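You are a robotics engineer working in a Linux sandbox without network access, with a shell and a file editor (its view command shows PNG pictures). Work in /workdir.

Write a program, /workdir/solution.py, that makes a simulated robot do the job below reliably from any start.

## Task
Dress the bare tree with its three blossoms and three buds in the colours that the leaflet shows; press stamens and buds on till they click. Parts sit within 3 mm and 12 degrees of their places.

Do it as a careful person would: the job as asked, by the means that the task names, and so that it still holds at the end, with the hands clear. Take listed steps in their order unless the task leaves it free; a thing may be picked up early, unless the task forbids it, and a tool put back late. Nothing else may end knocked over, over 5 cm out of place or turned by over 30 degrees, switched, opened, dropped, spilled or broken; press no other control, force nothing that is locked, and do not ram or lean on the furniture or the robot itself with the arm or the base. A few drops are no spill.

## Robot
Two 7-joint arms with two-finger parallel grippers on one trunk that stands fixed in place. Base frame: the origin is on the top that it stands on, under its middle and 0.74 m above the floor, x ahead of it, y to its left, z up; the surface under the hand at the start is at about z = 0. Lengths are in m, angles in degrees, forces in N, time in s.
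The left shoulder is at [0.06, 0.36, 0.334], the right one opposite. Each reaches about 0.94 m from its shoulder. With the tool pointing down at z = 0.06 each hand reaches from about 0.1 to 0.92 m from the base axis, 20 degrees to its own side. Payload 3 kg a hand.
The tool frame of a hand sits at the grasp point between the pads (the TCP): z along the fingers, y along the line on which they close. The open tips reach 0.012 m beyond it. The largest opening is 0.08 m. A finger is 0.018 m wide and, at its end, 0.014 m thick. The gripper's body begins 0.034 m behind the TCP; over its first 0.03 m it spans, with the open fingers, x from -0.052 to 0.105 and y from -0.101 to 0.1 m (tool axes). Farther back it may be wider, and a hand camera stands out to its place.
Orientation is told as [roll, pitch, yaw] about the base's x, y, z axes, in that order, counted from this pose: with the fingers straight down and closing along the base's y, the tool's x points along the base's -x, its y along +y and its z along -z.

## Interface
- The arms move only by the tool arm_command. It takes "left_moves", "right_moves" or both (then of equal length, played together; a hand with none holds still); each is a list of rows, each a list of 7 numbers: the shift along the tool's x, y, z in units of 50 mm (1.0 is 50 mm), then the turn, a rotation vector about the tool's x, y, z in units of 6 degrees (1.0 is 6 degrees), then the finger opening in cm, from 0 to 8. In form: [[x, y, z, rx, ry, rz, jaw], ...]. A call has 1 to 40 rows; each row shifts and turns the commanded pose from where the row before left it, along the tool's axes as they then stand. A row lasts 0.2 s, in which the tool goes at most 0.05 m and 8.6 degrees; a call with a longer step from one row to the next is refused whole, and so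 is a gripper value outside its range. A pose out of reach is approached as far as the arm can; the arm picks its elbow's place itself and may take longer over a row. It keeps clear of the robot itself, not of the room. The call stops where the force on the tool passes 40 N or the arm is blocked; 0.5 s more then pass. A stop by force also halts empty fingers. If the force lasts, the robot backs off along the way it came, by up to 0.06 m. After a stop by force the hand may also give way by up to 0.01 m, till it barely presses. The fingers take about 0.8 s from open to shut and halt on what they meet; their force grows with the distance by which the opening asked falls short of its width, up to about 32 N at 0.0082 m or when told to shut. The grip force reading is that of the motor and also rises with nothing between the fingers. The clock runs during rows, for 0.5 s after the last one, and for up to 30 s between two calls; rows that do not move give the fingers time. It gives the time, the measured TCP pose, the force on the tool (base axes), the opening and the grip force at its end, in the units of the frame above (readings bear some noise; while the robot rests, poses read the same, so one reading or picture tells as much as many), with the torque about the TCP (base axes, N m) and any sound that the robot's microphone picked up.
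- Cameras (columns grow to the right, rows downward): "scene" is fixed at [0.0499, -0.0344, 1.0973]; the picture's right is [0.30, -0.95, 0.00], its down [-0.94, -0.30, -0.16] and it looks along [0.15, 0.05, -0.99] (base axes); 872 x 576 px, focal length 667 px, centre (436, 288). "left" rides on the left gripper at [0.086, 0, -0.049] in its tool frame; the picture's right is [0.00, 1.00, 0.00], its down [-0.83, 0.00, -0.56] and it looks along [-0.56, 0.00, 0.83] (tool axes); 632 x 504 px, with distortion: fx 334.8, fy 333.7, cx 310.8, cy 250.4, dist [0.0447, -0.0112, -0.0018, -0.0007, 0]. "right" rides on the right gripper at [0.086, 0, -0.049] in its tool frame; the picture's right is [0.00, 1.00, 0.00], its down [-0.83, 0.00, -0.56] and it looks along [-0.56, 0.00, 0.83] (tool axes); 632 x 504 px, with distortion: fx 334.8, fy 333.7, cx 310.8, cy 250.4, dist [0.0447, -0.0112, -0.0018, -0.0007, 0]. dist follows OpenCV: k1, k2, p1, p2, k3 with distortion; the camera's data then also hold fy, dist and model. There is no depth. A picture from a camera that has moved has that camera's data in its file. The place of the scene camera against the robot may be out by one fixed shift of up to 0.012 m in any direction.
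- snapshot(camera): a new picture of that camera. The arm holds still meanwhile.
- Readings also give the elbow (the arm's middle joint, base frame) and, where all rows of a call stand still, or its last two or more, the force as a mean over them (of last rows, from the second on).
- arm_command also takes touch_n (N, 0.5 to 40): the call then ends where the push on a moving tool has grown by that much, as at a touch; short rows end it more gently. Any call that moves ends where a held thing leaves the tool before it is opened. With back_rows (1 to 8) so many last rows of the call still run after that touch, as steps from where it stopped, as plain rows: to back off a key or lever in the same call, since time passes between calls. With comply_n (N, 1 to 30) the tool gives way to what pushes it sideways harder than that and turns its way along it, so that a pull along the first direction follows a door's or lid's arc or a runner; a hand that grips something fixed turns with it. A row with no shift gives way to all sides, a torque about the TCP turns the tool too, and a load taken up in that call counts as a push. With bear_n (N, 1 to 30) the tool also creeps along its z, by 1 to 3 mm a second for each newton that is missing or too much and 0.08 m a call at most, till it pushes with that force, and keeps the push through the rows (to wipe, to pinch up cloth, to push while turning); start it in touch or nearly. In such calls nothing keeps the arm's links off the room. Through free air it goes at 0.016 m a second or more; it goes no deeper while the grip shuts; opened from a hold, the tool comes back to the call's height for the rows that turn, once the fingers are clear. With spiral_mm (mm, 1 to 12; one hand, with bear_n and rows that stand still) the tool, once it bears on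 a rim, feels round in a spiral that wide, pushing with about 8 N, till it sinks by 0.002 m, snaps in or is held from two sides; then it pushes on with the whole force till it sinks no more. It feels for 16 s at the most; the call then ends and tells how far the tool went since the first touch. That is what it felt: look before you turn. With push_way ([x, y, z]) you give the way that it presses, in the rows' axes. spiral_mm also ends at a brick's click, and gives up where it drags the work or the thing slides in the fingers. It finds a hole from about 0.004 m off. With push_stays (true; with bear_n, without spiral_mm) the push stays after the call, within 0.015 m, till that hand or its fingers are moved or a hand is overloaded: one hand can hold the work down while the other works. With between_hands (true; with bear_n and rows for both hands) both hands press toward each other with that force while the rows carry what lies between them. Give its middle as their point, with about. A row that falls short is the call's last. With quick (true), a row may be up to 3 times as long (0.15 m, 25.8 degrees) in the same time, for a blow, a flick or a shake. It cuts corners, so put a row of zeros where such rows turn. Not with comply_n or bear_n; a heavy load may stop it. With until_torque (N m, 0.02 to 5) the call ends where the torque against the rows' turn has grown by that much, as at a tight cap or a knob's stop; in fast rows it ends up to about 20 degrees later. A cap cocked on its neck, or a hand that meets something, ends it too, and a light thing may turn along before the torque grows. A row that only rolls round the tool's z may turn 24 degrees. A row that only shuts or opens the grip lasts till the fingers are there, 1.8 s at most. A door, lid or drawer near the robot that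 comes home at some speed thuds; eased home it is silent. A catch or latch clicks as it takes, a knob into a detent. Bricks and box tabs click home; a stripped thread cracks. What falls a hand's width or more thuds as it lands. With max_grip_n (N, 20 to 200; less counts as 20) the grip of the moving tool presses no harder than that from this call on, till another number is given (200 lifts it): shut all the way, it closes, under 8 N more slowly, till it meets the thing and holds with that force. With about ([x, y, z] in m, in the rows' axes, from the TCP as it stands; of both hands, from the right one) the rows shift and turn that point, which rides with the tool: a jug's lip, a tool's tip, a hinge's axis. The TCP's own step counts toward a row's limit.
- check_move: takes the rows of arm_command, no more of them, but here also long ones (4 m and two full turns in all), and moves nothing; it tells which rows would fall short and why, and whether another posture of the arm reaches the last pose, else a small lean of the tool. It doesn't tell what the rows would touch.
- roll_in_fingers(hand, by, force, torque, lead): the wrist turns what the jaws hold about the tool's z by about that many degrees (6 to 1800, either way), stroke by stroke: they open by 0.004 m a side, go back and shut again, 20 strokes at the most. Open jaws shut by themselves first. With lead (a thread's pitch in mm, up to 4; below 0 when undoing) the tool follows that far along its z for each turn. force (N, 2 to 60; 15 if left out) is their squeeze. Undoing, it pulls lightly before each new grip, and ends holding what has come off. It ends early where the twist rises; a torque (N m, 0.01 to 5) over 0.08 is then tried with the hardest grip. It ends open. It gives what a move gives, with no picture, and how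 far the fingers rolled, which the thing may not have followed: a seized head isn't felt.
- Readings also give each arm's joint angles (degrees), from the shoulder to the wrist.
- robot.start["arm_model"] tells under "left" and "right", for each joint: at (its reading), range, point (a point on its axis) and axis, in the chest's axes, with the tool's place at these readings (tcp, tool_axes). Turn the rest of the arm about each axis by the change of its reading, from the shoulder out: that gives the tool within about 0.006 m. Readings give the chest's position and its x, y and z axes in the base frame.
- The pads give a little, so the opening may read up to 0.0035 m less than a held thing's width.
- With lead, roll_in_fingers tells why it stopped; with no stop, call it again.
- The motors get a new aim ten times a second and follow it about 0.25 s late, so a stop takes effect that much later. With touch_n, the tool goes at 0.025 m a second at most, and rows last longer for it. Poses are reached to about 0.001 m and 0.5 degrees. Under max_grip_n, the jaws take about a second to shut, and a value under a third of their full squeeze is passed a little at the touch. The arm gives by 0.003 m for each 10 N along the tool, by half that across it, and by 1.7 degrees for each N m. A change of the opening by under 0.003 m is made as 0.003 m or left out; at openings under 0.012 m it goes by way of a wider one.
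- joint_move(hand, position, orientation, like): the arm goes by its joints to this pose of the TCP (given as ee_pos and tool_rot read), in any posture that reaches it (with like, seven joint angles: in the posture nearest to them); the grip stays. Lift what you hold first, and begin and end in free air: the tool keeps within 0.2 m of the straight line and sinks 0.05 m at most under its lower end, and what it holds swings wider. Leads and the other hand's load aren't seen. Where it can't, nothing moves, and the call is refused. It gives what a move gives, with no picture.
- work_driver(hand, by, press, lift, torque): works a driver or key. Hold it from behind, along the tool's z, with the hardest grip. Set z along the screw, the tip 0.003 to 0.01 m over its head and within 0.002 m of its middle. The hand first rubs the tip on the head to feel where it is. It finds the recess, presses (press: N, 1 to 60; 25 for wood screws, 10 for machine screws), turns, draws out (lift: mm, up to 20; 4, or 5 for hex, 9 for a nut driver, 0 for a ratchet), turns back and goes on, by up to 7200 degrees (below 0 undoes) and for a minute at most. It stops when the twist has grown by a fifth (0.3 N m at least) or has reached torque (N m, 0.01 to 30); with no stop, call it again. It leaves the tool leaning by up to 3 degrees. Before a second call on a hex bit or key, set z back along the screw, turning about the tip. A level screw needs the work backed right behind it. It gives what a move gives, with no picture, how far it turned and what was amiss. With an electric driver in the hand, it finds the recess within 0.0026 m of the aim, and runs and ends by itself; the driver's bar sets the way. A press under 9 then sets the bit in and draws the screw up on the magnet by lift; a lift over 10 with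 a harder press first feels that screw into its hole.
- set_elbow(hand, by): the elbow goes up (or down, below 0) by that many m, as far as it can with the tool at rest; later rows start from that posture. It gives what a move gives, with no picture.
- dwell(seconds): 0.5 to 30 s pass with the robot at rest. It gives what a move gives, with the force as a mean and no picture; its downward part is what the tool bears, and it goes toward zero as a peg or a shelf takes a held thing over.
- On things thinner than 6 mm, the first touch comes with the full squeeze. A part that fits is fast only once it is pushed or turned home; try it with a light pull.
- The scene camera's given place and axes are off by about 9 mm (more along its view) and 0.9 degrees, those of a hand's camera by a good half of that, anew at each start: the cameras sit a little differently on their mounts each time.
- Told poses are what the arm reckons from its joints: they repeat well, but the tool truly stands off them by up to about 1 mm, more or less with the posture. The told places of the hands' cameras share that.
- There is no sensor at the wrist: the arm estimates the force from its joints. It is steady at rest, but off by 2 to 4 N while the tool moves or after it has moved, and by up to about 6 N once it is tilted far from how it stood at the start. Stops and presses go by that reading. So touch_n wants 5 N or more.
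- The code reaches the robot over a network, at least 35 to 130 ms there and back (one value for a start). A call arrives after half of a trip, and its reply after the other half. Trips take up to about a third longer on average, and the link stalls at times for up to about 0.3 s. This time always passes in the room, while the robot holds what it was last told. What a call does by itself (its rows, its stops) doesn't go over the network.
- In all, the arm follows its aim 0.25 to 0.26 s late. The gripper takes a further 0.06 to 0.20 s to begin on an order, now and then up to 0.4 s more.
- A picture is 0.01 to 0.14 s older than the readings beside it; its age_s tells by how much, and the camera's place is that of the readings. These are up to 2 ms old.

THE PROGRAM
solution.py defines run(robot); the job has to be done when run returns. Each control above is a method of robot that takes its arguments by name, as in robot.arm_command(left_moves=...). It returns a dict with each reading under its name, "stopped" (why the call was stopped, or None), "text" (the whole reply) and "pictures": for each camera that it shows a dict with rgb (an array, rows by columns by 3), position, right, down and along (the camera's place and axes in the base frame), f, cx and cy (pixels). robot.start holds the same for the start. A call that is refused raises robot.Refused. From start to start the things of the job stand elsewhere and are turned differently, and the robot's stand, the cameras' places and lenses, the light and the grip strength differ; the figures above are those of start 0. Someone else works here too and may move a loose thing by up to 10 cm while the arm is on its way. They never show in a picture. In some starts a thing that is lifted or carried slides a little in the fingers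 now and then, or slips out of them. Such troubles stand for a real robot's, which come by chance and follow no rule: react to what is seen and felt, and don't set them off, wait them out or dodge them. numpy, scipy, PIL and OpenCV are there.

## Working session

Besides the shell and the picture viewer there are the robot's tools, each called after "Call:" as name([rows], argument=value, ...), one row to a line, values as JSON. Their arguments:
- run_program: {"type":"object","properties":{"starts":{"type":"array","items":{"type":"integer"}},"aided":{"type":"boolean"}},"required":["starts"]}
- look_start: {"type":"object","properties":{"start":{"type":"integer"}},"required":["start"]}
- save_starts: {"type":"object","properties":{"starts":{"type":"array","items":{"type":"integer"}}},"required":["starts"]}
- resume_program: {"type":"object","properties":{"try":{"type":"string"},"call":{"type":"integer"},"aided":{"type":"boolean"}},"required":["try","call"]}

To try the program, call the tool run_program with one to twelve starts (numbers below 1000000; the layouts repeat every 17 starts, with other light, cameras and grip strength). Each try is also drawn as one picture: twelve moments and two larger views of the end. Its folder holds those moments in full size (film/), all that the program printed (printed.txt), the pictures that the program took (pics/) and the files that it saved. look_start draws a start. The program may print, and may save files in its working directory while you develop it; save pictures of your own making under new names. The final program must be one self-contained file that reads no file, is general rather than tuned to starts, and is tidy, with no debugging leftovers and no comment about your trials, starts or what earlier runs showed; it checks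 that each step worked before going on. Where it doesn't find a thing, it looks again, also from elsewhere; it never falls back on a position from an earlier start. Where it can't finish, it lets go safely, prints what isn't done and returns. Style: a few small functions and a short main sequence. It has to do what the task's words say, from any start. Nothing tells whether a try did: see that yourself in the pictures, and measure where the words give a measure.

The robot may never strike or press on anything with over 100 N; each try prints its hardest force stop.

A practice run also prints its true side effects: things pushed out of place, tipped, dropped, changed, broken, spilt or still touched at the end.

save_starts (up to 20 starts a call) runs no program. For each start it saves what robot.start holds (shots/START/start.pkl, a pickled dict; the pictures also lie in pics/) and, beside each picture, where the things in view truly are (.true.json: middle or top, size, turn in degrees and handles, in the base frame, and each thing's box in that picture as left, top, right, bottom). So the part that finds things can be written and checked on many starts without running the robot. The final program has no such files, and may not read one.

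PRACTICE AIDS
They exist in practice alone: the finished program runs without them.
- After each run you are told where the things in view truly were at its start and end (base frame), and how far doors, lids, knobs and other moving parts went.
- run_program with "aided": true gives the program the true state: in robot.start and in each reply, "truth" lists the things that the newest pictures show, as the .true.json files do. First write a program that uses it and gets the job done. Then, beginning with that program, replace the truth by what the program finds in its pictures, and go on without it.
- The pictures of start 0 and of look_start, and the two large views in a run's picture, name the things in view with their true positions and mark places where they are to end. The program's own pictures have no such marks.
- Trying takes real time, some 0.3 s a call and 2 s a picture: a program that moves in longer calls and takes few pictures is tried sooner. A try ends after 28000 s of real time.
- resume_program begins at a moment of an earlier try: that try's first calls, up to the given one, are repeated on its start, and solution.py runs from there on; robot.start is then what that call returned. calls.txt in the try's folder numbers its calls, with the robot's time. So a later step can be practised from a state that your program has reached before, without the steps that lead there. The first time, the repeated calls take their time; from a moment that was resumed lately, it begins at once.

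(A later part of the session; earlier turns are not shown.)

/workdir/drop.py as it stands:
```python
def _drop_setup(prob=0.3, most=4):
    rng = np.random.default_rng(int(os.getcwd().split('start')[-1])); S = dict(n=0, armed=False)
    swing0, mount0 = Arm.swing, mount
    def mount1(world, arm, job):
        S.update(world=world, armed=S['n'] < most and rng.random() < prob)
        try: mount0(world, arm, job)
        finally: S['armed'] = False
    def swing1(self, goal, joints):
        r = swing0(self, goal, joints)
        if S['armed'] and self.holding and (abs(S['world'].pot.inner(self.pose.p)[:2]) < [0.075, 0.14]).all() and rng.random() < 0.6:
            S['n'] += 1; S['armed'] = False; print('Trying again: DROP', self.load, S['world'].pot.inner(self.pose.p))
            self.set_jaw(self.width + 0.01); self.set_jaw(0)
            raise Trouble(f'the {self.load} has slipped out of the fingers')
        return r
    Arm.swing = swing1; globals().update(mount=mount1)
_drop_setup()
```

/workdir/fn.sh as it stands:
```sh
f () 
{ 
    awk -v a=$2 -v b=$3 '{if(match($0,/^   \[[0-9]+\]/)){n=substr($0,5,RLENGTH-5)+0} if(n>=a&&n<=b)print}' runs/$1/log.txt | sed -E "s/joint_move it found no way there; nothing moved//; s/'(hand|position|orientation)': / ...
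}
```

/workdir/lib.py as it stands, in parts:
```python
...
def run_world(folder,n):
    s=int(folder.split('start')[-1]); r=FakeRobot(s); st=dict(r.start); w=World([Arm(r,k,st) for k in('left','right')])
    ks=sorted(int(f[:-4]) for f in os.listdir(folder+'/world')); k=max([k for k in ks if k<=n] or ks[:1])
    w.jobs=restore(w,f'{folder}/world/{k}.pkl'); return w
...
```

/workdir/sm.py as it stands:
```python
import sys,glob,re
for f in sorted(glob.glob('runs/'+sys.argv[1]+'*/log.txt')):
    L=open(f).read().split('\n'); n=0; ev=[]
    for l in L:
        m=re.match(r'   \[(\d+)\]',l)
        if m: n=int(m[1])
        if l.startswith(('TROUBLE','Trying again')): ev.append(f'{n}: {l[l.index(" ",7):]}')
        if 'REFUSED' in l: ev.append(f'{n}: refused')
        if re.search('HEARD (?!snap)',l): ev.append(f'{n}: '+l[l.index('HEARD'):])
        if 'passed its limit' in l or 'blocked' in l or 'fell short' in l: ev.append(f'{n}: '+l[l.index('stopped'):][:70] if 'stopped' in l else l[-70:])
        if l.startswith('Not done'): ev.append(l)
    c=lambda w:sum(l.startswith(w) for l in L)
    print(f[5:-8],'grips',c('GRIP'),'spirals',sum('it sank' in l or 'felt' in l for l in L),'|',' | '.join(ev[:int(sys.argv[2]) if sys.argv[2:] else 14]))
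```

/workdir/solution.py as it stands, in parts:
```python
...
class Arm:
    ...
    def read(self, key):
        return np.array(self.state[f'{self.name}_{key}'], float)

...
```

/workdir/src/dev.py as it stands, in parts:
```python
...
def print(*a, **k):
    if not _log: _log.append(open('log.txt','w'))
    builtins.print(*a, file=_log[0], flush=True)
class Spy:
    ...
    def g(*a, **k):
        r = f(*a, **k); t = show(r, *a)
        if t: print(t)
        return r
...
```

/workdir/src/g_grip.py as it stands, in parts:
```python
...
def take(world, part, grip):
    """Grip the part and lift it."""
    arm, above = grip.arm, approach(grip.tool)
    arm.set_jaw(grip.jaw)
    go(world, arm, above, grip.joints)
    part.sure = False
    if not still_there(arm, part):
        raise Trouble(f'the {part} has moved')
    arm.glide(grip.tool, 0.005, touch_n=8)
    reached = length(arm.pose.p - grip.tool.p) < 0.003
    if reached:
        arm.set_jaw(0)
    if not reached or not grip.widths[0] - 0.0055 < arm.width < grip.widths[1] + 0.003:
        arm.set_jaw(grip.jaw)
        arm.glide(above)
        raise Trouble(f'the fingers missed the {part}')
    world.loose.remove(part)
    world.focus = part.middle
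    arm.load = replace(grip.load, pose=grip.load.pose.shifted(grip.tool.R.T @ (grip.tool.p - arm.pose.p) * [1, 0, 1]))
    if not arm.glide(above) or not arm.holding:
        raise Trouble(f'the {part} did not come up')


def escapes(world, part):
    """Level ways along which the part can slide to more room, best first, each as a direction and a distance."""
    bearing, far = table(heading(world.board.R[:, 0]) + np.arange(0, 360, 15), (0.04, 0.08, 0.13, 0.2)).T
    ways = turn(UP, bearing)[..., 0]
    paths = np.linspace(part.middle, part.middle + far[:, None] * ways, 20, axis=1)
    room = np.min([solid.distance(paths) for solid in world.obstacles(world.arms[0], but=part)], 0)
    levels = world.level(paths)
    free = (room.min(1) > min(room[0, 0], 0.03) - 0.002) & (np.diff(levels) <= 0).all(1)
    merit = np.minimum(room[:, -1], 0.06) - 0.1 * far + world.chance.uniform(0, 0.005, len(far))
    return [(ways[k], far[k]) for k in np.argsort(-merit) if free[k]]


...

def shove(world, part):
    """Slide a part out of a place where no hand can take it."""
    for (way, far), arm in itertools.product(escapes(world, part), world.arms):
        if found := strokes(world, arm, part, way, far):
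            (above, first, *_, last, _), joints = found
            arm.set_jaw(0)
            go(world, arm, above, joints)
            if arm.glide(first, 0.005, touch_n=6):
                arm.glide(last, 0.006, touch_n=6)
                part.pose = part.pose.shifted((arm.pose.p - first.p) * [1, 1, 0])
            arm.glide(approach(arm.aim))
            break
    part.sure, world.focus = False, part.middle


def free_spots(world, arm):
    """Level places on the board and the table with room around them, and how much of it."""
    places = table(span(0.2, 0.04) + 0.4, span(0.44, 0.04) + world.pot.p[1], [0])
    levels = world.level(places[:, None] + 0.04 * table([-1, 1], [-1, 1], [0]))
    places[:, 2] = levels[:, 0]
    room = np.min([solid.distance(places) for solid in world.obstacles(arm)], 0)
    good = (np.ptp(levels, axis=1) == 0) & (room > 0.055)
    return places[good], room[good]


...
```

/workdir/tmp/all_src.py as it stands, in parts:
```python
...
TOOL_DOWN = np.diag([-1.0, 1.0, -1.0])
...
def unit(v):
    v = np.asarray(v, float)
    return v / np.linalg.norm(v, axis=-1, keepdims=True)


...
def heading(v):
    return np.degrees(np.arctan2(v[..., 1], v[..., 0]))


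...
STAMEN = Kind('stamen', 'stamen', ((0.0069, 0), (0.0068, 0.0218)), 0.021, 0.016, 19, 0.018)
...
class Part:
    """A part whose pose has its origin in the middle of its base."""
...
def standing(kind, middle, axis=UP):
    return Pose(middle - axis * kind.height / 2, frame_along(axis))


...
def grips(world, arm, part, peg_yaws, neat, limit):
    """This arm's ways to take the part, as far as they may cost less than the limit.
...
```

```bash
cd /workdir; cp src/g_grip.py tmp/g_grip_shove.py; python - <<'E'
s=open('src/g_grip.py').read()
a=s.index('def escapes('); b=s.index('def free_spots(')
open('src/g_grip.py','w').write(s[:a]+s[b:])
m=open('main.py').read()
open('main.py','w').write(m.replace('        shove(world, part)\n','        part.sure = False\n'))
E
bash mk.sh dev "" drop.py; python -m pyflakes solution.py 2>&1 | head
```

```text
1884 solution.py
python3.13: No module named pyflakes
```

Call:
run_program(starts=[335,337], aided=true)

```text
start 335: the program ran to its end; ended at 1740 s after 769 calls; force stops 0; side effects: none; picture: runs/029_start335/film.png
truly, at the start (base frame, m): large petal ring middle [0.47, 0.286, 0.018], turned -65.0 degrees; small petal ring middle [0.09, 0.163, 0.008], turned 155.0 degrees; large petal ring middle [0.388, 0.317, 0.018], turned 92.0 degrees; small petal ring middle [0.426, 0.069, 0.017], turned 1.0 degrees; large petal ring middle [0.304, 0.186, 0.018], turned 24.0 degrees; small petal ring middle [0.271, 0.374, 0.008], turned -14.0 degrees; stamen middle [0.49, -0.272, 0.016], turned -155.0 degrees; flower bud middle [0.372, -0.404, 0.02], turned 93.0 degrees; stamen middle [0.175, -0.2, 0.007], turned -65.0 degrees; flower bud middle [0.246, -0.199, 0.02], turned 114.0 degrees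; stamen middle [0.308, -0.233, 0.016], turned 102.0 degrees; flower bud middle [0.491, -0.374, 0.02], turned -28.0 degrees; blossom tree leaflet middle [0.625, -0.049, 0.133], turned -89.0 degrees; grey project board middle [0.35, -0.03, 0.005], turned -90.0 degrees; bare tree middle [0.322, -0.03, 0.087], turned -90.0 degrees
truly, at the end (base frame, m): large petal ring middle [0.298, 0.062, 0.122], turned 56.0 degrees; small petal ring middle [0.298, 0.062, 0.13], turned 51.0 degrees; large petal ring middle [0.283, -0.026, 0.136], turned 127.0 degrees; small petal ring middle [0.284, -0.026, 0.144], turned 53.0 degrees; large petal ring middle [0.29, -0.114, 0.116], turned -88.0 degrees; small petal ring middle [0.29, -0.114, 0.124], turned -19.0 degrees; stamen middle [0.284, -0.026, 0.156], turned 14.0 degrees; flower bud middle [0.36, -0.064, 0.171], turned 25.0 degrees; stamen middle [0.175, -0.2, 0.007], turned -65.0 degrees; flower bud middle [0.36, -0.138, 0.151], turned -178.0 degrees; stamen middle [0.298, 0.062, 0.142], turned -11.0 degrees; flower bud middle [0.364, 0.028, 0.159], turned 150.0 degrees

start 337: the program ran to its end; ended at 1281 s after 866 calls; force stops 0; side effects: none; picture: runs/029_start337/film.png
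truly, at the start (base frame, m): large petal ring middle [0.35, 0.28, 0.018], turned -90.0 degrees; small petal ring middle [0.311, 0.461, 0.01], turned 145.0 degrees; large petal ring middle [0.396, 0.498, 0.009], turned 123.0 degrees; small petal ring middle [0.218, 0.23, 0.017], turned 104.0 degrees; large petal ring middle [0.189, 0.402, 0.013], turned 97.0 degrees; small petal ring middle [0.467, 0.25, 0.017], turned -148.0 degrees; stamen middle [0.171, -0.127, 0.007], turned -111.0 degrees; flower bud middle [0.452, -0.3, 0.019], turned -160.0 degrees; stamen middle [0.201, -0.144, 0.016], turned 103.0 degrees; flower bud middle [0.398, -0.304, 0.019], turned 104.0 degrees; stamen middle [0.457, -0.246, 0.016], turned -109.0 degrees; flower bud middle [0.213, 0.011, 0.019], turned 125.0 degrees; blossom tree leaflet middle [0.615, 0.093, 0.133], turned -91.0 degrees; bare tree middle [0.322, 0.07, 0.087], turned -90.0 degrees; grey project board middle [0.35, 0.07, 0.005], turned -90.0 degrees
truly, at the end (base frame, m): large petal ring middle [0.298, 0.162, 0.122], turned -90.0 degrees; small petal ring middle [0.298, 0.162, 0.13], turned -87.0 degrees; large petal ring middle [0.284, 0.074, 0.136], turned 127.0 degrees; small petal ring middle [0.285, 0.074, 0.144], turned 125.0 degrees; large petal ring middle [0.29, -0.014, 0.116], turned -90.0 degrees; small petal ring middle [0.29, -0.014, 0.124], turned -11.0 degrees; stamen middle [0.284, 0.074, 0.156], turned 83.0 degrees; flower bud middle [0.36, 0.036, 0.171], turned -155.0 degrees; stamen middle [0.311, 0.136, 0.052], turned 43.0 degrees; flower bud middle [0.36, -0.038, 0.151], turned 30.0 degrees; stamen middle [0.298, 0.162, 0.142], turned -5.0 degrees; flower bud middle [0.364, 0.128, 0.159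], turned 169.0 degrees
```

```bash
cd /workdir; python sm.py 029 40
```

```text
029_start335 grips 22 spirals 3 | 109:  DROP white large ring [-0.0026  0.1028  0.1322] | 111:  the white large ring has slipped out of the fingers. | 330:  DROP yellow stamen [-0.0219  0.0915  0.1441] | 332:  the yellow stamen has slipped out of the fingers. | 403:  no hand can take the yellow stamen. | 408:  no hand can take the yellow stamen. | 413:  no hand can take the yellow stamen. | 418:  no hand can take the yellow stamen. | 422:  no hand can take the yellow stamen. | 427:  no hand can take the yellow stamen. | 432:  no hand can take the yellow stamen. | 437:  no hand can take the yellow stamen. | 442:  no hand can take the yellow stamen. | 447:  no hand can take the yellow stamen. | 452:  no hand can take the yellow stamen. | 457:  no hand can take the yellow stamen. | 462:  no hand can take the yellow stamen. | 467:  no hand can take the yellow stamen. | 620: refused | 622: refused | 624:  no hand can take the yellow stamen. | 630:  no hand can take the yellow stamen. | 635:  no hand can take the yellow stamen. | 640:  no hand can take the yellow stamen. | 645:  no hand can take the yellow stamen. | 650:  no hand can take the yellow stamen. | 655:  no hand can take the yellow stamen. | 660:  no hand can take the yellow stamen. | 665:  no hand can take the yellow stamen. | 671:  no hand can take the yellow stamen. | 676:  no hand can take the yellow stamen. | 681:  no hand can take the yellow stamen. | 686:  no hand can take the yellow stamen. | 692:  no hand can take the yellow stamen. | 697:  no hand can take the yellow stamen. | 702:  no hand can take the yellow stamen. | 708:  no hand can take the yellow stamen. | 714:  no hand can take the yellow stamen. | 719:  no hand can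 take the yellow stamen. | 725:  no hand can take the yellow stamen.
029_start337 grips 30 spirals 1 | 64:  DROP pink large ring [-0.0219  0.0918  0.142 ] | 66:  the pink large ring has slipped out of the fingers. | 333:  DROP yellow stamen [-0.0149 -0.1177  0.1365] | 334: HEARD thud | 335:  the yellow stamen has slipped out of the fingers. | 380:  DROP yellow stamen [-0.0228 -0.0592  0.1474] | 382:  the yellow stamen has slipped out of the fingers. | 409:  the yellow stamen has moved. | 465:  DROP yellow stamen [-0.0155 -0.118   0.1368] | 466: HEARD thud | 467:  the yellow stamen has slipped out of the fingers. | 605:  the pink bud has slipped out of the fingers. | Not done: yellow stamen on peg 3.
```

```bash
cd /workdir; . fn.sh; f 029_start335 328 412 200 | grep -v '^track' | head -150
```

```text
   [328] joint right [0.3158, 0.1615, 0.1311] [-0.1, 0.0, 11.5] w=0.0128 err 0.4 dq 1.3 J [64, 22, -1, 121, 0, 37, 52]  
   [329] joint right [0.3099, 0.1134, 0.1646] [0.2, -0.2, 3.4] w=0.0128 err 0.4 dq 2.5 J [64, 12, -2, 130, 1, 37, 58]  
   [330] joint right [0.2984, 0.0613, 0.1894] [-0.1, -0.1, -4.8] w=0.0128 err 0.9 dq 3.3 J [64, 2, -3, 140, 0, 38, 65]  
Trying again: DROP yellow stamen [-0.0219  0.0915  0.1441]
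   [331] arm_c right [0.2984, 0.0623, 0.1894] [-0.2, -0.1, -4.8] w=0.0227   
   [332] arm_c right [0.2984, 0.0623, 0.1894] [-0.2, -0.1, -4.8] w=0.0   
Trying again: the yellow stamen has slipped out of the fingers.
   [333] arm_c left [0.4005, 0.3999, 0.6197] [-0.1, -0.1, -0.1] w=0.0248   
   [334] joint right [0.4, -0.4003, 0.6206] [0.2, -0.1, -0.2] w=0.0 err 0.7 dq 0.4 J [-6, -32, 0, 106, 0, 105, -6]  
   [335] joint left [0.2988, 0.0618, 0.1894] [0.1, 0.1, -44.7] w=0.0248 err 0.7 dq 2.0 J [49, -14, 2, 158, 1, 36, 6]  
sits yellow stamen on peg 1 True [ 1.  -0.6  0.9] 0.8
   [337] arm_c left [0.2988, 0.0618, 0.1893] [0.1, 0.1, -45.2] w=0.0   
   [338] arm_c left [0.2983, 0.0617, 0.1682] [0.1, 0.1, -45.2] w=0.0   
   [339] arm_c left [0.2984, 0.0618, 0.1669] [0.1, 0.1, -45.2] w=0.0   
   [340] arm_c left [0.2986, 0.0616, 0.1667] [0.1, 0.0, -45.2] w=0.0   
   [341] arm_c left [0.2989, 0.0614, 0.1656] [0.1, 0.0, -45.2] w=0.0   HEARD snap
   [342] arm_c left [0.2986, 0.0623, 0.1665] [0.1, 0.1, -45.2] w=0.0   
   [343] arm_c left [0.2983, 0.0622, 0.19] [0.1, 0.1, -45.2] w=0.0   
RESULT yellow stamen on peg 1 True
KEPT 343
JOB yellow stamen on peg 2
   [344] joint left [0.4, 0.4005, 0.6202] [-0.1, -0.2, -0.1] w=0.0 err 0.5 dq 0.4 J [-6, -32, 0, 106, 0, 105, -7]  
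   [345] joint right [0.5228, -0.3285, 0.1195] [0.1, 50.1, -59.9] w=0.0 err 0.7 dq 0.9 J [-14, 25, 4, 122, 36, 74, 27]  
   [346] joint right [0.5231, -0.3283, 0.0845] [0.3, 50.0, -59.6] w=0.0 err 0.8 dq 0.2 J [-15, 29, 6, 121, 36, 70, 26]  
   [348] joint right [0.4744, -0.3053, 0.1408] [-3.8, 12.7, -35.5] w=0.0 err 0.4 dq 5.4 J [0, 4, 6, 144, 7, 44, 35]  
   [349] joint right [0.4894, -0.2717, 0.1096] [0.1, 5.1, -39.9] w=0.0 err 0.6 dq 0.3 J [10, 8, 1, 147, 8, 28, 44]  
measure yellow stamen 0.94 [ 0.4878 -0.272   0.0169] [-0.7804 -0.6234  0.0474]
GRIP yellow stamen [ 0.4963 -0.2652  0.0159] [-0.7813 -0.6241 -0.    ] left regrips 1 cost 165
   [351] arm_c left [0.4, 0.4004, 0.6201] [0.0, -0.1, -0.1] w=0.0281   
   [352] joint right [0.4, -0.3999, 0.62] [0.0, 0.1, 0.0] w=0.0 err 0.1 dq 0.9 J [-6, -31, -1, 106, 0, 105, -6]  
   [353] joint left [0.4124, 0.2868, 0.569] [3.8, -0.2, 8.1] w=0.0281 err 0.2 dq 0.2 J [13, -31, 1, 114, -3, 98, 21]  
   [354] joint left [0.4735, -0.2809, 0.0734] [0.2, -28.2, 28.6] w=0.0281 err 0.4 dq 0.5 J [68, 60, -9, 65, -24, 59, 106]  
still there yellow stamen True [ 1.5  1.2 -0.4] 0.86
   [356] arm_c left [0.4841, -0.275, 0.0256] [0.1, -28.2, 28.7] w=0.0281   
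   [357] arm_c left [0.4841, -0.2749, 0.0251] [0.1, -28.2, 28.6] w=0.0128   
   [358] arm_c left [0.4733, -0.2808, 0.0731] [0.2, -28.2, 28.6] w=0.0128   
   [359] joint left [0.4737, -0.2807, 0.1201] [0.0, -0.2, 28.9] w=0.0128 err 0.4 dq 0.4 J [57, 54, 0, 67, 0, 59, 86]  
   [360] joint left [0.4909, -0.2101, 0.1069] [5.7, 4.1, 28.9] w=0.0128 err 0.8 dq 0.8 J [51, 48, 1, 78, 2, 60, 80]  
   [361] joint left [0.4949, -0.1389, 0.0963] [10.8, 9.0, 29.4] w=0.0128 err 0.6 dq 1.3 J [46, 43, 2, 88, 5, 62, 73]  
   [362] joint left [0.4856, -0.0684, 0.0887] [14.9, 14.7, 30.4] w=0.0128 err 0.3 dq 0.4 J [41, 38, 2, 98, 9, 63, 66]  
   [363] joint left [0.4647, -0.001, 0.085] [18.4, 21.1, 32.1] w=0.0128 err 0.7 dq 0.2 J [36, 33, 2, 108, 12, 65, 59]  
   [364] joint left [0.4369, 0.0541, 0.0837] [20.9, 27.1, 34.0] w=0.0128 err 0.6 dq 0.4 J [32, 29, 2, 116, 15, 66, 53]  
   [365] joint left [0.4354, 0.0976, 0.0984] [18.6, 34.2, 34.6] w=0.0128 err 0.6 dq 0.6 J [26, 25, 2, 120, 20, 69, 44]  
   [366] joint left [0.4282, 0.137, 0.1141] [14.3, 40.9, 34.5] w=0.0128 err 0.6 dq 1.8 J [21, 22, 1, 125, 24, 72, 36]  
   [367] joint left [0.4274, 0.1806, 0.0934] [8.7, 46.6, 33.2] w=0.0128 err 1.0 dq 0.4 J [13, 24, 2, 127, 26, 72, 26]  
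   [368] joint left [0.4189, 0.221, 0.0735] [0.2, 51.9, 30.2] w=0.0128 err 0.3 dq 0.2 J [4, 26, 4, 130, 29, 72, 17]  
   [369] arm_c left [0.4008, 0.2096, 0.035] [0.3, 51.9, 30.2] w=0.0128   
   [370] arm_c left [0.4001, 0.2098, 0.0284] [0.3, 51.9, 30.2] w=0.0128  stopped in row 5 (left hand): the force on the tool changed by as much as was asked; the c 
   [371] arm_c left [0.4001, 0.2098, 0.0284] [0.3, 51.9, 30.2] w=0.0248   
   [372] arm_c left [0.4195, 0.2213, 0.0736] [-0.2, 52.1, 29.8] w=0.0248   
   [373] joint left [0.4442, 0.2475, 0.0866] [0.1, 49.8, 40.1] w=0.0248 err 0.9 dq 0.1 J [-1, 24, 4, 130, 32, 70, 20]  
   [375] joint left [0.3928, 0.2073, 0.112] [0.1, 4.7, -19.9] w=0.0248 err 0.3 dq 5.2 J [20, -1, 5, 159, 1, 27, 4]  
measure yellow stamen 0.65 [0.3954 0.2063 0.0187] [0.0276 0.0174 0.9995]
GRIP yellow stamen [0.3954 0.2063 0.009 ] [0. 0. 1.] left regrips 0 cost 24
   [377] arm_c left [0.3931, 0.2073, 0.112] [0.1, 4.8, -19.8] w=0.0277   
   [378] joint left [0.3952, 0.207, 0.0798] [-0.1, 0.2, -180.0] w=0.0277 err 0.7 dq 5.1 J [20, 5, 4, 161, -2, 13, -154]  
still there yellow stamen True [-0.5  0.4  0. ] 0.81
   [380] arm_c left [0.3957, 0.2059, 0.0298] [-0.1, 0.2, -179.9] w=0.0277   
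   [381] arm_c left [0.3957, 0.206, 0.0299] [-0.1, 0.2, -179.9] w=0.0128   
   [382] arm_c left [0.3952, 0.2065, 0.0802] [-0.1, 0.1, -179.9] w=0.0128   
   [383] joint left [0.3814, 0.1653, 0.1211] [-0.7, 0.1, 174.9] w=0.0128 err 0.3 dq 5.4 J [25, -3, 7, 161, -1, 22, -153]  
   [384] joint left [0.3578, 0.129, 0.1612] [-0.3, 0.2, 170.3] w=0.0128 err 0.4 dq 1.3 J [37, -10, 1, 160, 0, 30, -152]  
   [385] joint left [0.3408, 0.0718, 0.1755] [-0.1, 0.1, 162.9] w=0.0128 err 0.2 dq 4.2 J [41, -8, 5, 155, 1, 33, -152]  
   [386] joint left [0.3156, 0.0189, 0.1898] [-0.1, 0.2, 156.4] w=0.0128 err 0.6 dq 2.1 J [51, -7, 2, 151, 0, 36, -150]  
   [387] joint left [0.2849, -0.0263, 0.2035] [-0.2, -0.3, 150.2] w=0.0128 err 0.6 dq 6.0 J [54, -5, 6, 146, 1, 40, -151]  
in fingers yellow stamen was [-0.3  0.  20.9] is [-0.8 -0.2 20.9] [0.6 0.2] 0.62
   [389] arm_c left [0.2852, -0.026, 0.177] [0.3, 0.8, 150.1] w=0.0128   
   [390] arm_c left [0.2852, -0.0263, 0.1674] [0.4, 0.8, 150.2] w=0.0128   
threaded [ 0.1 -0.2  2.2]
   [391] arm_c left [0.2852, -0.0263, 0.1672] [0.3, 0.8, 150.2] w=0.0128   
   [392] arm_c left [0.2852, -0.0265, 0.167] [0.3, 0.6, 150.1] w=0.0128   
   [393] arm_c left [0.2851, -0.0267, 0.167] [0.3, 0.8, 150.2] w=0.0128   
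   [394] arm_c left [0.2848, -0.0262, 0.166] [0.2, 0.7, 150.1] w=0.0128   HEARD snap
   [395] arm_c left [0.2849, -0.0262, 0.166] [0.2, 0.7, 150.1] w=0.0126   
   [396] arm_c left [0.2859, -0.0266, 0.1659] [0.2, 0.7, 150.1] w=0.0247   
   [397] arm_c left [0.2851, -0.0262, 0.2028] [0.3, 0.7, 150.1] w=0.0247   
sits yellow stamen on peg 2 True [-0.2  0.6  0.8] 0.78
RESULT yellow stamen on peg 2 True
KEPT 398
JOB yellow stamen on peg 3
   [399] joint left [0.4, 0.3997, 0.6202] [0.0, -0.3, 0.2] w=0.0247 err 0.4 dq 0.4 J [-6, -32, 0, 106, 0, 105, -6]  
   [400] joint right [0.2591, -0.2699, 0.1079] [-0.4, 65.0, -40.6] w=0.0 err 0.3 dq 2.1 J [-3, 11, 0, 156, 34, 76, 8]  
   [402] joint right [0.2382, -0.2265, 0.1391] [1.3, 50.2, -8.6] w=0.0 err 0.7 dq 10.6 J [9, -4, 11, 160, 24, 72, 11]  
   [403] joint right [0.2181, -0.1838, 0.1499] [0.0, 35.0, 19.8] w=0.0 err 0.4 dq 1.1 J [40, -13, 1, 163, 13, 64, 11]  
measure yellow stamen 0.95 [ 0.1746 -0.2012  0.0082] [ 0.4225 -0.9038 -0.0683]
measure pink bud 0.86 [ 0.2425 -0.2012  0.0206] [-0.2111  0.9775  0.0024]
Trying again: no hand can take the yellow stamen.
   [405] joint right [0.2169, -0.1854, 0.1479] [-0.1, 35.0, 19.8] w=0.0 err 0.7 dq 1.0 J [40, -13, 1, 163, 13, 63, 11]  
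   [407] joint right [0.2375, -0.2284, 0.1367] [1.6, 50.3, -8.4] w=0.0 err 0.3 dq 0.7 J [20, -3, -1, 160, 23, 71, 11]  
   [408] joint right [0.2582, -0.2718, 0.1062] [-0.2, 65.2, -40.4] w=0.0 err 0.5 dq 0.2 J [-6, 11, 2, 156, 34, 75, 8]  
measure yellow stamen 0.93 [ 0.1746 -0.2012  0.0076] [ 0.4153 -0.9034 -0.1068]
measure pink bud 0.82 [ 0.2425 -0.2011  0.0196] [-0.1815  0.9818  0.056 ]
Trying again: no hand can take the yellow stamen.
   [410] joint right [0.2582, -0.2716, 0.1062] [-0.3, 65.1, -40.3] w=0.0 err 0.5 dq 0.2 J [-6, 11, 2, 156, 34, 75, 8]  
   [412] joint right [0.2379, -0.2286, 0.1372] [0.8, 50.2, -9.2] w=0.0 err 0.4 dq 0.5 J [18, -3, 1, 160, 23, 72, 11]  
```

```bash
cd /workdir; grep -E '^(JOB|RESULT|GRIP|Not|The|LOOSE|measure|sits)' runs/029_start335/log.txt | cut -c1-220 | tail -90
```

```text
GRIP yellow stamen [ 0.4963 -0.2652  0.0159] [-0.7813 -0.6241 -0.    ] left regrips 1 cost 165
measure yellow stamen 0.65 [0.3954 0.2063 0.0187] [0.0276 0.0174 0.9995]
GRIP yellow stamen [0.3954 0.2063 0.009 ] [0. 0. 1.] left regrips 0 cost 24
sits yellow stamen on peg 2 True [-0.2  0.6  0.8] 0.78
RESULT yellow stamen on peg 2 True
JOB yellow stamen on peg 3
measure yellow stamen 0.95 [ 0.1746 -0.2012  0.0082] [ 0.4225 -0.9038 -0.0683]
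measure pink bud 0.86 [ 0.2425 -0.2012  0.0206] [-0.2111  0.9775  0.0024]
measure yellow stamen 0.93 [ 0.1746 -0.2012  0.0076] [ 0.4153 -0.9034 -0.1068]
measure pink bud 0.82 [ 0.2425 -0.2011  0.0196] [-0.1815  0.9818  0.056 ]
measure yellow stamen 0.89 [ 0.1745 -0.2014  0.0075] [ 0.4192 -0.9029 -0.0946]
measure pink bud 0.82 [ 0.2425 -0.2015  0.0198] [-0.2178  0.9747  0.0496]
measure yellow stamen 0.9 [ 0.1746 -0.2013  0.0078] [ 0.4111 -0.9068 -0.0931]
measure pink bud 0.83 [ 0.2425 -0.2015  0.0201] [-0.2162  0.975   0.0506]
measure yellow stamen 0.96 [ 0.1745 -0.2009  0.0076] [ 0.412  -0.9055 -0.1013]
measure pink bud 0.77 [ 0.2426 -0.201   0.0195] [-0.1932  0.98    0.0484]
measure yellow stamen 0.94 [ 0.1747 -0.2014  0.0079] [ 0.4176 -0.9052 -0.079 ]
measure pink bud 0.84 [ 0.2424 -0.2016  0.0202] [-0.209   0.9771  0.0397]
measure yellow stamen 0.94 [ 0.1747 -0.2012  0.0083] [ 0.414  -0.9066 -0.0818]
measure pink bud 0.96 [ 0.2426 -0.2013  0.0209] [-0.1796  0.9837  0.0086]
measure yellow stamen 0.89 [ 0.1748 -0.2011  0.0075] [ 0.4117 -0.9056 -0.1023]
measure pink bud 0.96 [ 0.2428 -0.2012  0.0203] [-0.2048  0.9782  0.0358]
measure yellow stamen 0.9 [ 0.1745 -0.2009  0.0068] [ 0.4108 -0.9063 -0.0989]
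measure pink bud 0.96 [ 0.2428 -0.2011  0.0196] [-0.1997  0.9778  0.0634]
measure yellow stamen 0.94 [ 0.1746 -0.201   0.0076] [ 0.4115 -0.9071 -0.0881]
measure pink bud 0.97 [ 0.2427 -0.2011  0.0204] [-0.2003  0.9789  0.0415]
measure yellow stamen 0.89 [ 0.175  -0.2016  0.0087] [ 0.4113 -0.9073 -0.0871]
measure pink bud 0.96 [ 0.2427 -0.2017  0.0211] [-0.2048  0.9778  0.0445]
measure yellow stamen 0.94 [ 0.1749 -0.2011  0.0081] [ 0.4093 -0.9085 -0.0845]
measure pink bud 0.96 [ 0.2428 -0.2011  0.0206] [-0.1826  0.9831  0.0128]
measure yellow stamen 0.93 [ 0.1746 -0.201   0.0074] [ 0.4154 -0.9038 -0.1028]
measure pink bud 0.83 [ 0.2426 -0.2012  0.0198] [-0.2169  0.9752  0.0433]
measure yellow stamen 0.96 [ 0.1744 -0.2011  0.0071] [ 0.412  -0.9054 -0.1022]
measure pink bud 0.76 [ 0.2425 -0.2011  0.0191] [-0.1999  0.9784  0.0531]
RESULT yellow stamen on peg 3 False
JOB pink bud on peg 4
measure pink bud 0.94 [ 0.4898 -0.3778  0.0189] [ 0.8825 -0.4681 -0.0451]
GRIP pink bud [ 0.4762 -0.3706  0.0196] [ 0.8834 -0.4686  0.    ] right regrips 1 cost 141
measure pink bud 0.79 [ 0.5196 -0.4733  0.0162] [-0.0491 -0.019   0.9986]
GRIP pink bud [ 0.5196 -0.4733  0.    ] [0. 0. 1.] right regrips 0 cost 29
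sits pink bud on peg 4 True [-0.5 -0.7  0.1] 0.75
RESULT pink bud on peg 4 True
JOB pink bud on peg 5
measure pink bud 0.96 [ 0.369  -0.4044  0.0197] [0.1836 0.9829 0.0107]
GRIP pink bud [ 0.3662 -0.4195  0.0195] [0.1836 0.9829 0.0107] right regrips 1 cost 149
measure pink bud 0.92 [ 0.3581 -0.3509  0.0258] [ 0.035  -0.0215  0.9992]
GRIP pink bud [ 0.3581 -0.3509  0.009 ] [0. 0. 1.] left regrips 0 cost 42
sits pink bud on peg 5 True [ 0.4  0.3 -0.9] 0.72
RESULT pink bud on peg 5 True
JOB pink bud on peg 6
GRIP pink bud [ 0.2456 -0.2161  0.0196] [-0.2001  0.9798  0.    ] left regrips 2 cost 357
measure pink bud 0.97 [ 0.3022 -0.3028  0.0197] [ 0.3758 -0.9264 -0.0225]
GRIP pink bud [ 0.2964 -0.2885  0.0196] [ 0.3759 -0.9267  0.    ] right regrips 1 cost 135
measure pink bud 0.94 [ 0.3985 -0.3089  0.026 ] [-0.06    0.0099  0.9981]
GRIP pink bud [ 0.3985 -0.3089  0.009 ] [0. 0. 1.] right regrips 0 cost 23
sits pink bud on peg 6 True [ 0.5  0.6 -0.8] 0.72
RESULT pink bud on peg 6 True
JOB yellow stamen on peg 3
measure yellow stamen 0.91 [ 0.1749 -0.2014  0.0084] [ 0.413  -0.9057 -0.0953]
measure yellow stamen 0.91 [ 0.1746 -0.2014  0.008 ] [ 0.4137 -0.9073 -0.075 ]
measure yellow stamen 0.88 [ 0.1747 -0.2014  0.0083] [ 0.413  -0.9075 -0.077 ]
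measure yellow stamen 0.89 [ 0.1746 -0.2011  0.0078] [ 0.4091 -0.9085 -0.0855]
measure yellow stamen 0.91 [ 0.1746 -0.2011  0.0078] [ 0.4083 -0.9083 -0.091 ]
measure yellow stamen 0.91 [ 0.1746 -0.201   0.0076] [ 0.4049 -0.9086 -0.1027]
measure yellow stamen 0.9 [ 0.1746 -0.2012  0.008 ] [ 0.4084 -0.9075 -0.0981]
measure yellow stamen 0.89 [ 0.1748 -0.2013  0.0081] [ 0.4181 -0.906  -0.066 ]
measure yellow stamen 0.85 [ 0.1748 -0.2013  0.0077] [ 0.4105 -0.9091 -0.0706]
measure yellow stamen 0.86 [ 0.1748 -0.2012  0.0076] [ 0.4104 -0.9075 -0.0893]
measure yellow stamen 0.87 [ 0.1746 -0.201   0.0074] [ 0.4127 -0.9068 -0.0863]
measure yellow stamen 0.86 [ 0.1746 -0.2009  0.0074] [ 0.4125 -0.9055 -0.1001]
measure yellow stamen 0.92 [ 0.1744 -0.2011  0.0069] [ 0.4115 -0.9064 -0.0951]
measure yellow stamen 0.91 [ 0.175  -0.2016  0.0093] [ 0.442  -0.8891  0.1185]
RESULT yellow stamen on peg 3 False
JOB yellow stamen on peg 3
measure yellow stamen 0.88 [ 0.1747 -0.2012  0.0077] [ 0.4062 -0.9099 -0.0835]
measure yellow stamen 0.87 [ 0.175  -0.2013  0.0078] [ 0.414  -0.9066 -0.0818]
measure yellow stamen 0.87 [ 0.1749 -0.2014  0.008 ] [ 0.4119 -0.908  -0.0764]
measure yellow stamen 0.91 [ 0.175  -0.2016  0.0089] [ 0.4426 -0.8898  0.1112]
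measure yellow stamen 0.85 [ 0.1745 -0.2011  0.0074] [ 0.4047 -0.9092 -0.0983]
measure yellow stamen 0.89 [ 0.1748 -0.2012  0.0078] [ 0.4136 -0.9076 -0.0717]
measure yellow stamen 0.91 [ 0.1748 -0.2014  0.0083] [ 0.4207 -0.9067 -0.0304]
measure yellow stamen 0.91 [ 0.1746 -0.2011  0.0076] [ 0.4071 -0.9066 -0.1114]
measure yellow stamen 0.91 [ 0.1746 -0.2011  0.0076] [ 0.4072 -0.9081 -0.0975]
measure yellow stamen 0.89 [ 0.1747 -0.2011  0.0078] [ 0.4131 -0.9044 -0.1063]
measure yellow stamen 0.91 [ 0.1744 -0.201   0.0076] [ 0.41   -0.9062 -0.1032]
measure yellow stamen 0.92 [ 0.1746 -0.2011  0.008 ] [ 0.4124 -0.9077 -0.0774]
measure yellow stamen 0.91 [ 0.1745 -0.201   0.0071] [ 0.4041 -0.91   -0.0933]
measure yellow stamen 0.9 [ 0.1744 -0.2008  0.0069] [ 0.4074 -0.9082 -0.0958]
RESULT yellow stamen on peg 3 False
Not done: yellow stamen on peg 3.
```

```bash
cd /workdir; cat > why2.py <<'E'
from lib import *
import time,sys
for folder,n in (('runs/029_start335',398),('runs/028_start335',2000),('runs/026_start12',2000)):
    w=run_world(folder,n); print(folder,'board',w.board.p,heading(w.board.R[:,0]),'pot',w.pot.p)
    w.loose=[]; w.done=w.jobs[:8]
    part=Part(STAMEN,'yellow',standing(STAMEN,np.array([0.1746,-0.2012,0.0069]),unit([0.42,-0.905,0])),True); w.loose=[part]
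    fin={a:[0] for a in w.arms}
    for arm in w.arms:
      for neat in (True,False):
        t=time.time(); G=[g for _ in range(3) for g in grips(w,arm,part,[0],neat,2000)]
        print(arm.name,neat,len(G),f'{time.time()-t:.1f}s',[(round(g.cost),np.round(Rotation.from_matrix(g.tool.R@TOOL_DOWN).as_euler('xyz',degrees=True)).tolist()) for g in sorted(G,key=lambda g:g.cost)[:3]])
E
OMP_NUM_THREADS=1 python why2.py; grep -h -A1 'GRIP yellow stamen \[ 0.1[67]' runs/02[5-8]*/log.txt | cut -c1-200
```

```text
runs/029_start335 board [ 0.3506 -0.0309  0.009 ] -0.07516547910830848 pot [ 0.3203 -0.0302  0.0453]
left True 0 0.1s []
left False 478 1.8s [(341, [0.0, 17.0, 30.0]), (348, [1.0, 21.0, 26.0]), (350, [1.0, 19.0, 22.0])]
right True 0 0.1s []
right False 34 1.7s [(453, [-0.0, 33.0, 10.0]), (485, [4.0, 34.0, 6.0]), (498, [8.0, 35.0, 13.0])]
runs/028_start335 board [ 0.3504 -0.0314  0.009 ] -0.07454467022301271 pot [ 0.3204 -0.0301  0.0451]
left True 0 0.1s []
left False 477 1.7s [(348, [1.0, 21.0, 26.0]), (350, [1.0, 19.0, 22.0]), (351, [0.0, -4.0, -174.0])]
right True 0 0.1s []
right False 33 1.7s [(450, [-0.0, 33.0, 10.0]), (483, [4.0, 34.0, 6.0]), (496, [8.0, 35.0, 13.0])]
runs/026_start12 board [ 0.3506 -0.0307  0.009 ] -0.02659571687024474 pot [ 0.3196 -0.0298  0.0457]
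left True 0 0.1s []
left False 483 1.7s [(341, [0.0, 17.0, 30.0]), (348, [1.0, 21.0, 26.0]), (350, [1.0, 19.0, 22.0])]
right True 0 0.1s []
right False 32 1.7s [(450, [-0.0, 33.0, 10.0]), (490, [4.0, 34.0, 6.0]), (509, [8.0, 35.0, 13.0])]
GRIP yellow stamen [ 0.1704 -0.1899  0.0069] [ 0.4054 -0.9142 -0.    ] left regrips 2 cost 339
   [326] t=473.0 arm_c left [0.3998, 0.4005, 0.6199] [0.0, -0.1, 0.0] F[-0.3, -1.0, 0.4] w=0.034   
--
GRIP yellow stamen [ 0.1744 -0.1157  0.0069] [-0.3535 -0.9354 -0.    ] right regrips 2 cost 263
   [347] t=510.1 arm_c right [0.4002, -0.4003, 0.6205] [-0.1, -0.1, -0.1] F[0.3, -0.3, -0.3] w=0.0277   
--
GRIP yellow stamen [ 0.168  -0.1332  0.0159] [ 0.0298 -0.9996  0.    ] left regrips 2 cost 478
   [381] t=550.5 arm_c left [0.4004, 0.4002, 0.6199] [-0.1, -0.2, 0.0] F[-1.1, -0.1, 1.9] w=0.0339   
--
GRIP yellow stamen [ 0.1706 -0.1906  0.0069] [ 0.3979 -0.9174  0.    ] left regrips 2 cost 340
   [282] t=414.7 arm_c left [0.3997, 0.3997, 0.6199] [0.0, -0.2, -0.1] F[-0.6, 0.9, 1.4] w=0.0337   
--
GRIP yellow stamen [ 0.1734 -0.1177  0.0069] [-0.304  -0.9527 -0.    ] right regrips 2 cost 258
   [632] t=1330.6 arm_c right [0.4888, -0.0086, 0.1005] [0.2, 19.9, 160.1] F[0.4, -0.1, 1.0] w=0.0278   
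```

```bash
cd /workdir; . fn.sh; f 029_start337 463 520 170 | grep -v '^track'; grep -E '^(JOB|RESULT|GRIP|Not|The|LOOSE|measure|sits|Try)' runs/029_start337/log.txt | cut -c1-220 | tail -60
```

```text
   [463] joint left [0.2936, -0.1602, 0.1246] [-0.2, 0.2, 5.5] w=0.0128 err 0.5 dq 1.5 J [68, 22, -2, 123, 2, 35, 70]  
   [464] joint left [0.303, -0.1096, 0.1555] [-0.3, 0.0, 9.7] w=0.0128 err 0.5 dq 3.1 J [66, 12, -3, 132, 1, 36, 71]  
   [465] joint left [0.3045, -0.0482, 0.1824] [0.0, 0.1, 14.8] w=0.0128 err 0.4 dq 4.7 J [64, 2, -5, 142, 0, 37, 74]  
Trying again: DROP yellow stamen [-0.0155 -0.118   0.1368]
   [466] arm_c left [0.3045, -0.0484, 0.1824] [0.0, 0.1, 14.8] w=0.0226   HEARD thud
   [467] arm_c left [0.3045, -0.0484, 0.1823] [0.0, 0.1, 14.8] w=0.0   
Trying again: the yellow stamen has slipped out of the fingers.
   [468] joint left [0.3999, 0.4, 0.6199] [-0.2, -0.2, 0.3] w=0.0 err 0.1 dq 0.3 J [-6, -32, 0, 106, 0, 105, -6]  
   [469] joint right [0.3116, -0.048, 0.2021] [-0.2, 19.9, -0.2] w=0.0249 err 0.6 dq 1.1 J [45, -6, 1, 145, 17, 57, 35]  
   [471] joint right [0.3448, -0.1167, 0.1201] [-0.2, 65.2, -60.1] w=0.0249 err 0.9 dq 0.3 J [12, 13, 4, 149, 68, 70, 19]  
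   [472] joint right [0.3445, -0.1165, 0.102] [-0.2, 65.2, -60.0] w=0.0249 err 0.6 dq 1.1 J [12, 17, 4, 148, 69, 69, 17]  
   [474] joint right [0.3439, -0.1155, 0.1019] [-0.2, 65.1, -60.0] w=0.0249 err 0.7 dq 1.0 J [12, 17, 4, 148, 69, 69, 17]  
   [476] joint right [0.3341, -0.1071, 0.1283] [6.3, 55.9, -38.1] w=0.0249 err 0.9 dq 2.5 J [16, 10, 6, 147, 56, 66, 20]  
   [477] joint right [0.2802, -0.0667, 0.1991] [0.1, 5.0, 40.1] w=0.0249 err 0.5 dq 1.5 J [51, -16, 1, 157, 2, 44, 11]  
measure yellow stamen 0.84 [ 0.3042 -0.0486  0.0561] [ 0.0163 -0.052   0.9985]
GRIP yellow stamen [ 0.3041 -0.0481  0.0452] [ 0.0163 -0.052   0.9985] left regrips 1 cost 282
   [479] arm_c left [0.3997, 0.4001, 0.62] [-0.2, -0.1, -0.2] w=0.0281   
   [480] joint right [0.3997, -0.4005, 0.6205] [0.1, -0.2, -0.2] w=0.0249 err 0.8 dq 0.3 J [-6, -32, 0, 106, 0, 105, -6]  
   [481] joint left [0.2993, -0.071, 0.1507] [7.9, 52.0, -92.6] w=0.0281 err 0.5 dq 1.0 J [73, 32, -2, 104, -24, 92, -16]  
   [482] joint left [0.2997, -0.0711, 0.1107] [8.0, 52.2, -92.6] w=0.0281 err 0.6 dq 1.9 J [73, 36, -2, 103, -24, 88, -15]  
still there yellow stamen True [ 0.5  0.3 -0. ] 1.0
   [484] arm_c left [0.3052, -0.0495, 0.0661] [8.0, 52.1, -92.6] w=0.0281   
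   [485] arm_c left [0.3053, -0.0496, 0.0661] [8.0, 52.1, -92.6] w=0.013   
   [486] arm_c left [0.2997, -0.0706, 0.1108] [8.0, 52.1, -92.6] w=0.013   
   [487] joint left [0.3121, -0.1281, 0.0805] [7.1, 47.3, -56.3] w=0.013 err 0.7 dq 1.0 J [61, 51, 3, 80, -4, 98, 6]  
   [488] joint left [0.3391, -0.1812, 0.0763] [0.2, 51.7, -29.8] w=0.013 err 0.3 dq 0.4 J [53, 64, 5, 58, 17, 106, 24]  
   [489] arm_c left [0.3198, -0.17, 0.0372] [0.2, 51.7, -29.8] w=0.013   
   [490] arm_c left [0.3201, -0.1704, 0.0302] [0.2, 51.7, -29.8] w=0.013   
   [491] arm_c left [0.3201, -0.1703, 0.0301] [-0.5, 51.9, -30.4] w=0.0249   
   [492] arm_c left [0.3397, -0.181, 0.0763] [-0.4, 51.9, -30.3] w=0.0249   
   [493] joint left [0.3045, -0.1706, 0.223] [-1.2, 51.9, -30.9] w=0.0249 err 0.3 dq 0.1 J [54, 44, 4, 72, 21, 111, 27]  
   [494] joint left [0.3998, 0.4006, 0.6197] [0.0, 0.1, -0.2] w=0.0249 err 0.7 dq 0.4 J [-6, -31, 0, 106, 0, 105, -7]  
   [495] joint right [0.3793, -0.1911, 0.0861] [-0.4, 50.0, -20.4] w=0.0249 err 0.4 dq 0.5 J [12, 21, 4, 135, 27, 70, 16]  
   [497] joint right [0.3279, -0.1729, 0.1177] [-2.0, 11.9, -4.1] w=0.0249 err 0.3 dq 0.2 J [34, -6, 0, 162, 10, 35, 29]  
   [498] joint right [0.3181, -0.169, 0.1121] [0.1, 5.1, -0.1] w=0.0249 err 0.9 dq 1.5 J [35, -8, 1, 168, 8, 24, 29]  
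measure yellow stamen 0.77 [ 0.319  -0.1701  0.0194] [ 0.0167 -0.0067  0.9998]
GRIP yellow stamen [ 0.319  -0.1701  0.009 ] [0. 0. 1.] right regrips 0 cost 22
   [500] arm_c right [0.3174, -0.1695, 0.112] [0.1, 5.2, -0.1] w=0.0278   
   [501] joint right [0.319, -0.1699, 0.0804] [-0.2, 0.2, 49.8] w=0.0278 err 0.5 dq 1.1 J [37, 0, 0, 170, -1, 11, -13]  
still there yellow stamen True [0.6 0.4 0. ] 0.84
   [503] arm_c right [0.3195, -0.1701, 0.0302] [-0.1, 0.2, 49.7] w=0.0278   
   [504] arm_c right [0.3194, -0.1701, 0.0303] [-0.1, 0.2, 50.2] w=0.0125   
   [505] arm_c right [0.319, -0.1704, 0.0802] [-0.2, 0.2, 50.2] w=0.0125   
   [506] joint right [0.3218, -0.1245, 0.1115] [-0.2, 0.1, 57.3] w=0.0125 err 0.3 dq 3.2 J [39, -4, 3, 165, 0, 19, -15]  
   [507] joint right [0.3159, -0.0831, 0.1464] [-0.3, 0.0, 64.0] w=0.0125 err 0.8 dq 5.9 J [42, -8, 6, 160, 1, 27, -17]  
   [508] joint right [0.3017, -0.0477, 0.1819] [-0.4, 0.0, 69.9] w=0.0125 err 0.6 dq 2.8 J [50, -11, 3, 156, 0, 34, -18]  
   [509] joint right [0.2979, 0.0148, 0.1938] [0.0, 0.0, 80.3] w=0.0125 err 0.6 dq 3.9 J [52, -5, 5, 147, 1, 37, -23]  
   [510] joint right [0.2843, 0.0746, 0.2033] [0.1, 0.1, 89.9] w=0.0125 err 0.7 dq 8.1 J [55, 1, 8, 138, 0, 41, -27]  
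in fingers yellow stamen was [ 0.3  0.  21.3] is [-0.  -0.3 21.4] [0.8 1.3] 0.51
   [512] arm_c right [0.2848, 0.074, 0.1775] [0.9, 0.7, 89.8] w=0.0125   
   [513] arm_c right [0.2845, 0.0737, 0.1678] [0.9, 0.7, 89.8] w=0.0125   
threaded [ 0.3 -0.1  2.2]
   [514] arm_c right [0.2845, 0.074, 0.1676] [0.9, 0.6, 89.8] w=0.0125   
   [515] arm_c right [0.2844, 0.0742, 0.1667] [1.4, 0.9, 89.8] w=0.0125   HEARD snap
   [516] arm_c right [0.2843, 0.0742, 0.1667] [1.3, 0.9, 89.8] w=0.0125   
   [517] arm_c right [0.2844, 0.0742, 0.1666] [1.3, 0.9, 89.8] w=0.0246   
   [518] arm_c right [0.2841, 0.0737, 0.203] [1.3, 0.9, 89.8] w=0.0246   
sits yellow stamen on peg 2 True [0.3 0.5 1.1] 0.86
RESULT yellow stamen on peg 2 True
KEPT 519
JOB yellow stamen on peg 3
   [520] joint right [0.4003, -0.4001, 0.6201] [0.1, 0.0, -0.3] w=0.0246 err 0.3 dq 0.4 J [-6, -31, 0, 106, 0, 105, -6]  
GRIP yellow stamen [ 0.1741 -0.1178  0.0069] [-0.3337 -0.9427 -0.    ] right regrips 2 cost 261
Trying again: the yellow stamen has moved.
measure yellow stamen 0.85 [ 0.1853 -0.1868  0.008 ] [-0.5537 -0.8324 -0.0208]
GRIP yellow stamen [ 0.1913 -0.1777  0.0069] [-0.5538 -0.8326 -0.    ] left regrips 2 cost 356
measure yellow stamen 0.86 [ 0.2806 -0.2107  0.0163] [ 0.2341 -0.9718 -0.0268]
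GRIP yellow stamen [ 0.278  -0.2001  0.0159] [ 0.2342 -0.9722  0.    ] right regrips 1 cost 148
measure yellow stamen 0.71 [ 0.2749 -0.2134  0.0194] [-0.0208  0.0035  0.9998]
GRIP yellow stamen [ 0.2749 -0.2134  0.009 ] [0. 0. 1.] left regrips 0 cost 35
Trying again: DROP yellow stamen [-0.0155 -0.118   0.1368]
Trying again: the yellow stamen has slipped out of the fingers.
measure yellow stamen 0.84 [ 0.3042 -0.0486  0.0561] [ 0.0163 -0.052   0.9985]
GRIP yellow stamen [ 0.3041 -0.0481  0.0452] [ 0.0163 -0.052   0.9985] left regrips 1 cost 282
measure yellow stamen 0.77 [ 0.319  -0.1701  0.0194] [ 0.0167 -0.0067  0.9998]
GRIP yellow stamen [ 0.319  -0.1701  0.009 ] [0. 0. 1.] right regrips 0 cost 22
sits yellow stamen on peg 2 True [0.3 0.5 1.1] 0.86
RESULT yellow stamen on peg 2 True
JOB yellow stamen on peg 3
LOOSE pink bud [0.21 0.01], yellow stamen [0.31 0.13], pink bud [ 0.45 -0.31], pink bud [ 0.4  -0.31]
LOOSE pink bud [ 0.45 -0.3 ], pink bud [ 0.4 -0.3], pink bud [0.21 0.01], yellow stamen [0.31 0.13]
RESULT yellow stamen on peg 3 False
JOB pink bud on peg 4
measure pink bud 0.92 [0.2118 0.0098 0.0198] [ 0.8121  0.5827 -0.0296]
GRIP pink bud [0.1994 0.0009 0.0196] [0.8125 0.583  0.    ] right regrips 2 cost 387
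measure pink bud 0.95 [ 0.4383 -0.214   0.0197] [ 0.8765 -0.4807  0.025 ]
GRIP pink bud [ 0.4249 -0.2067  0.0196] [ 0.8768 -0.4809  0.    ] right regrips 1 cost 144
Trying again: the pink bud has slipped out of the fingers.
measure pink bud 0.81 None
measure pink bud 0.96 [ 0.3956 -0.2168  0.0193] [ 0.5894 -0.8073 -0.0282]
GRIP pink bud [ 0.3866 -0.2044  0.0196] [ 0.5897 -0.8076  0.    ] right regrips 2 cost 248
measure pink bud 0.92 [ 0.3984 -0.17    0.0193] [ 0.5034 -0.8601 -0.0823]
GRIP pink bud [ 0.3906 -0.1568  0.0196] [ 0.5051 -0.8631  0.    ] right regrips 1 cost 152
measure pink bud 0.86 [ 0.3585 -0.1693  0.0245] [ 0.0284 -0.0194  0.9994]
GRIP pink bud [ 0.3585 -0.1693  0.009 ] [0. 0. 1.] right regrips 0 cost 25
sits pink bud on peg 4 True [0.4 1.3 0.7] 0.49
RESULT pink bud on peg 4 True
JOB pink bud on peg 5
measure pink bud 0.86 [ 0.4507 -0.2987  0.0196] [ 0.3318 -0.9433 -0.0131]
measure pink bud 0.86 None
measure pink bud 0.86 None
measure pink bud 0.93 [ 0.3998 -0.3041  0.0201] [-0.9718 -0.2357 -0.0054]
GRIP pink bud [ 0.4456 -0.2842  0.0196] [ 0.3318 -0.9433 -0.    ] right regrips 1 cost 253
measure pink bud 0.88 [ 0.5609 -0.3721  0.0159] [-0.054  -0.0491  0.9973]
GRIP pink bud [ 0.5609 -0.3721  0.    ] [0. 0. 1.] right regrips 0 cost 30
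sits pink bud on peg 5 True [1.1 0.5 0.6] 0.67
RESULT pink bud on peg 5 True
JOB pink bud on peg 6
GRIP pink bud [ 0.4147 -0.3004  0.0202] [-0.9718 -0.2357 -0.0054] left regrips 1 cost 160
measure pink bud 0.93 [ 0.3175 -0.2107  0.0259] [ 0.0157 -0.0367  0.9992]
GRIP pink bud [ 0.3175 -0.2107  0.009 ] [0. 0. 1.] left regrips 0 cost 35
sits pink bud on peg 6 True [-0.7  1.1 -0.7] 0.59
RESULT pink bud on peg 6 True
JOB yellow stamen on peg 3
LOOSE yellow stamen [0.31 0.13]
LOOSE yellow stamen [0.31 0.13]
RESULT yellow stamen on peg 3 False
JOB yellow stamen on peg 3
LOOSE yellow stamen [0.31 0.13]
LOOSE yellow stamen [0.31 0.13]
RESULT yellow stamen on peg 3 False
Not done: yellow stamen on peg 3.
```

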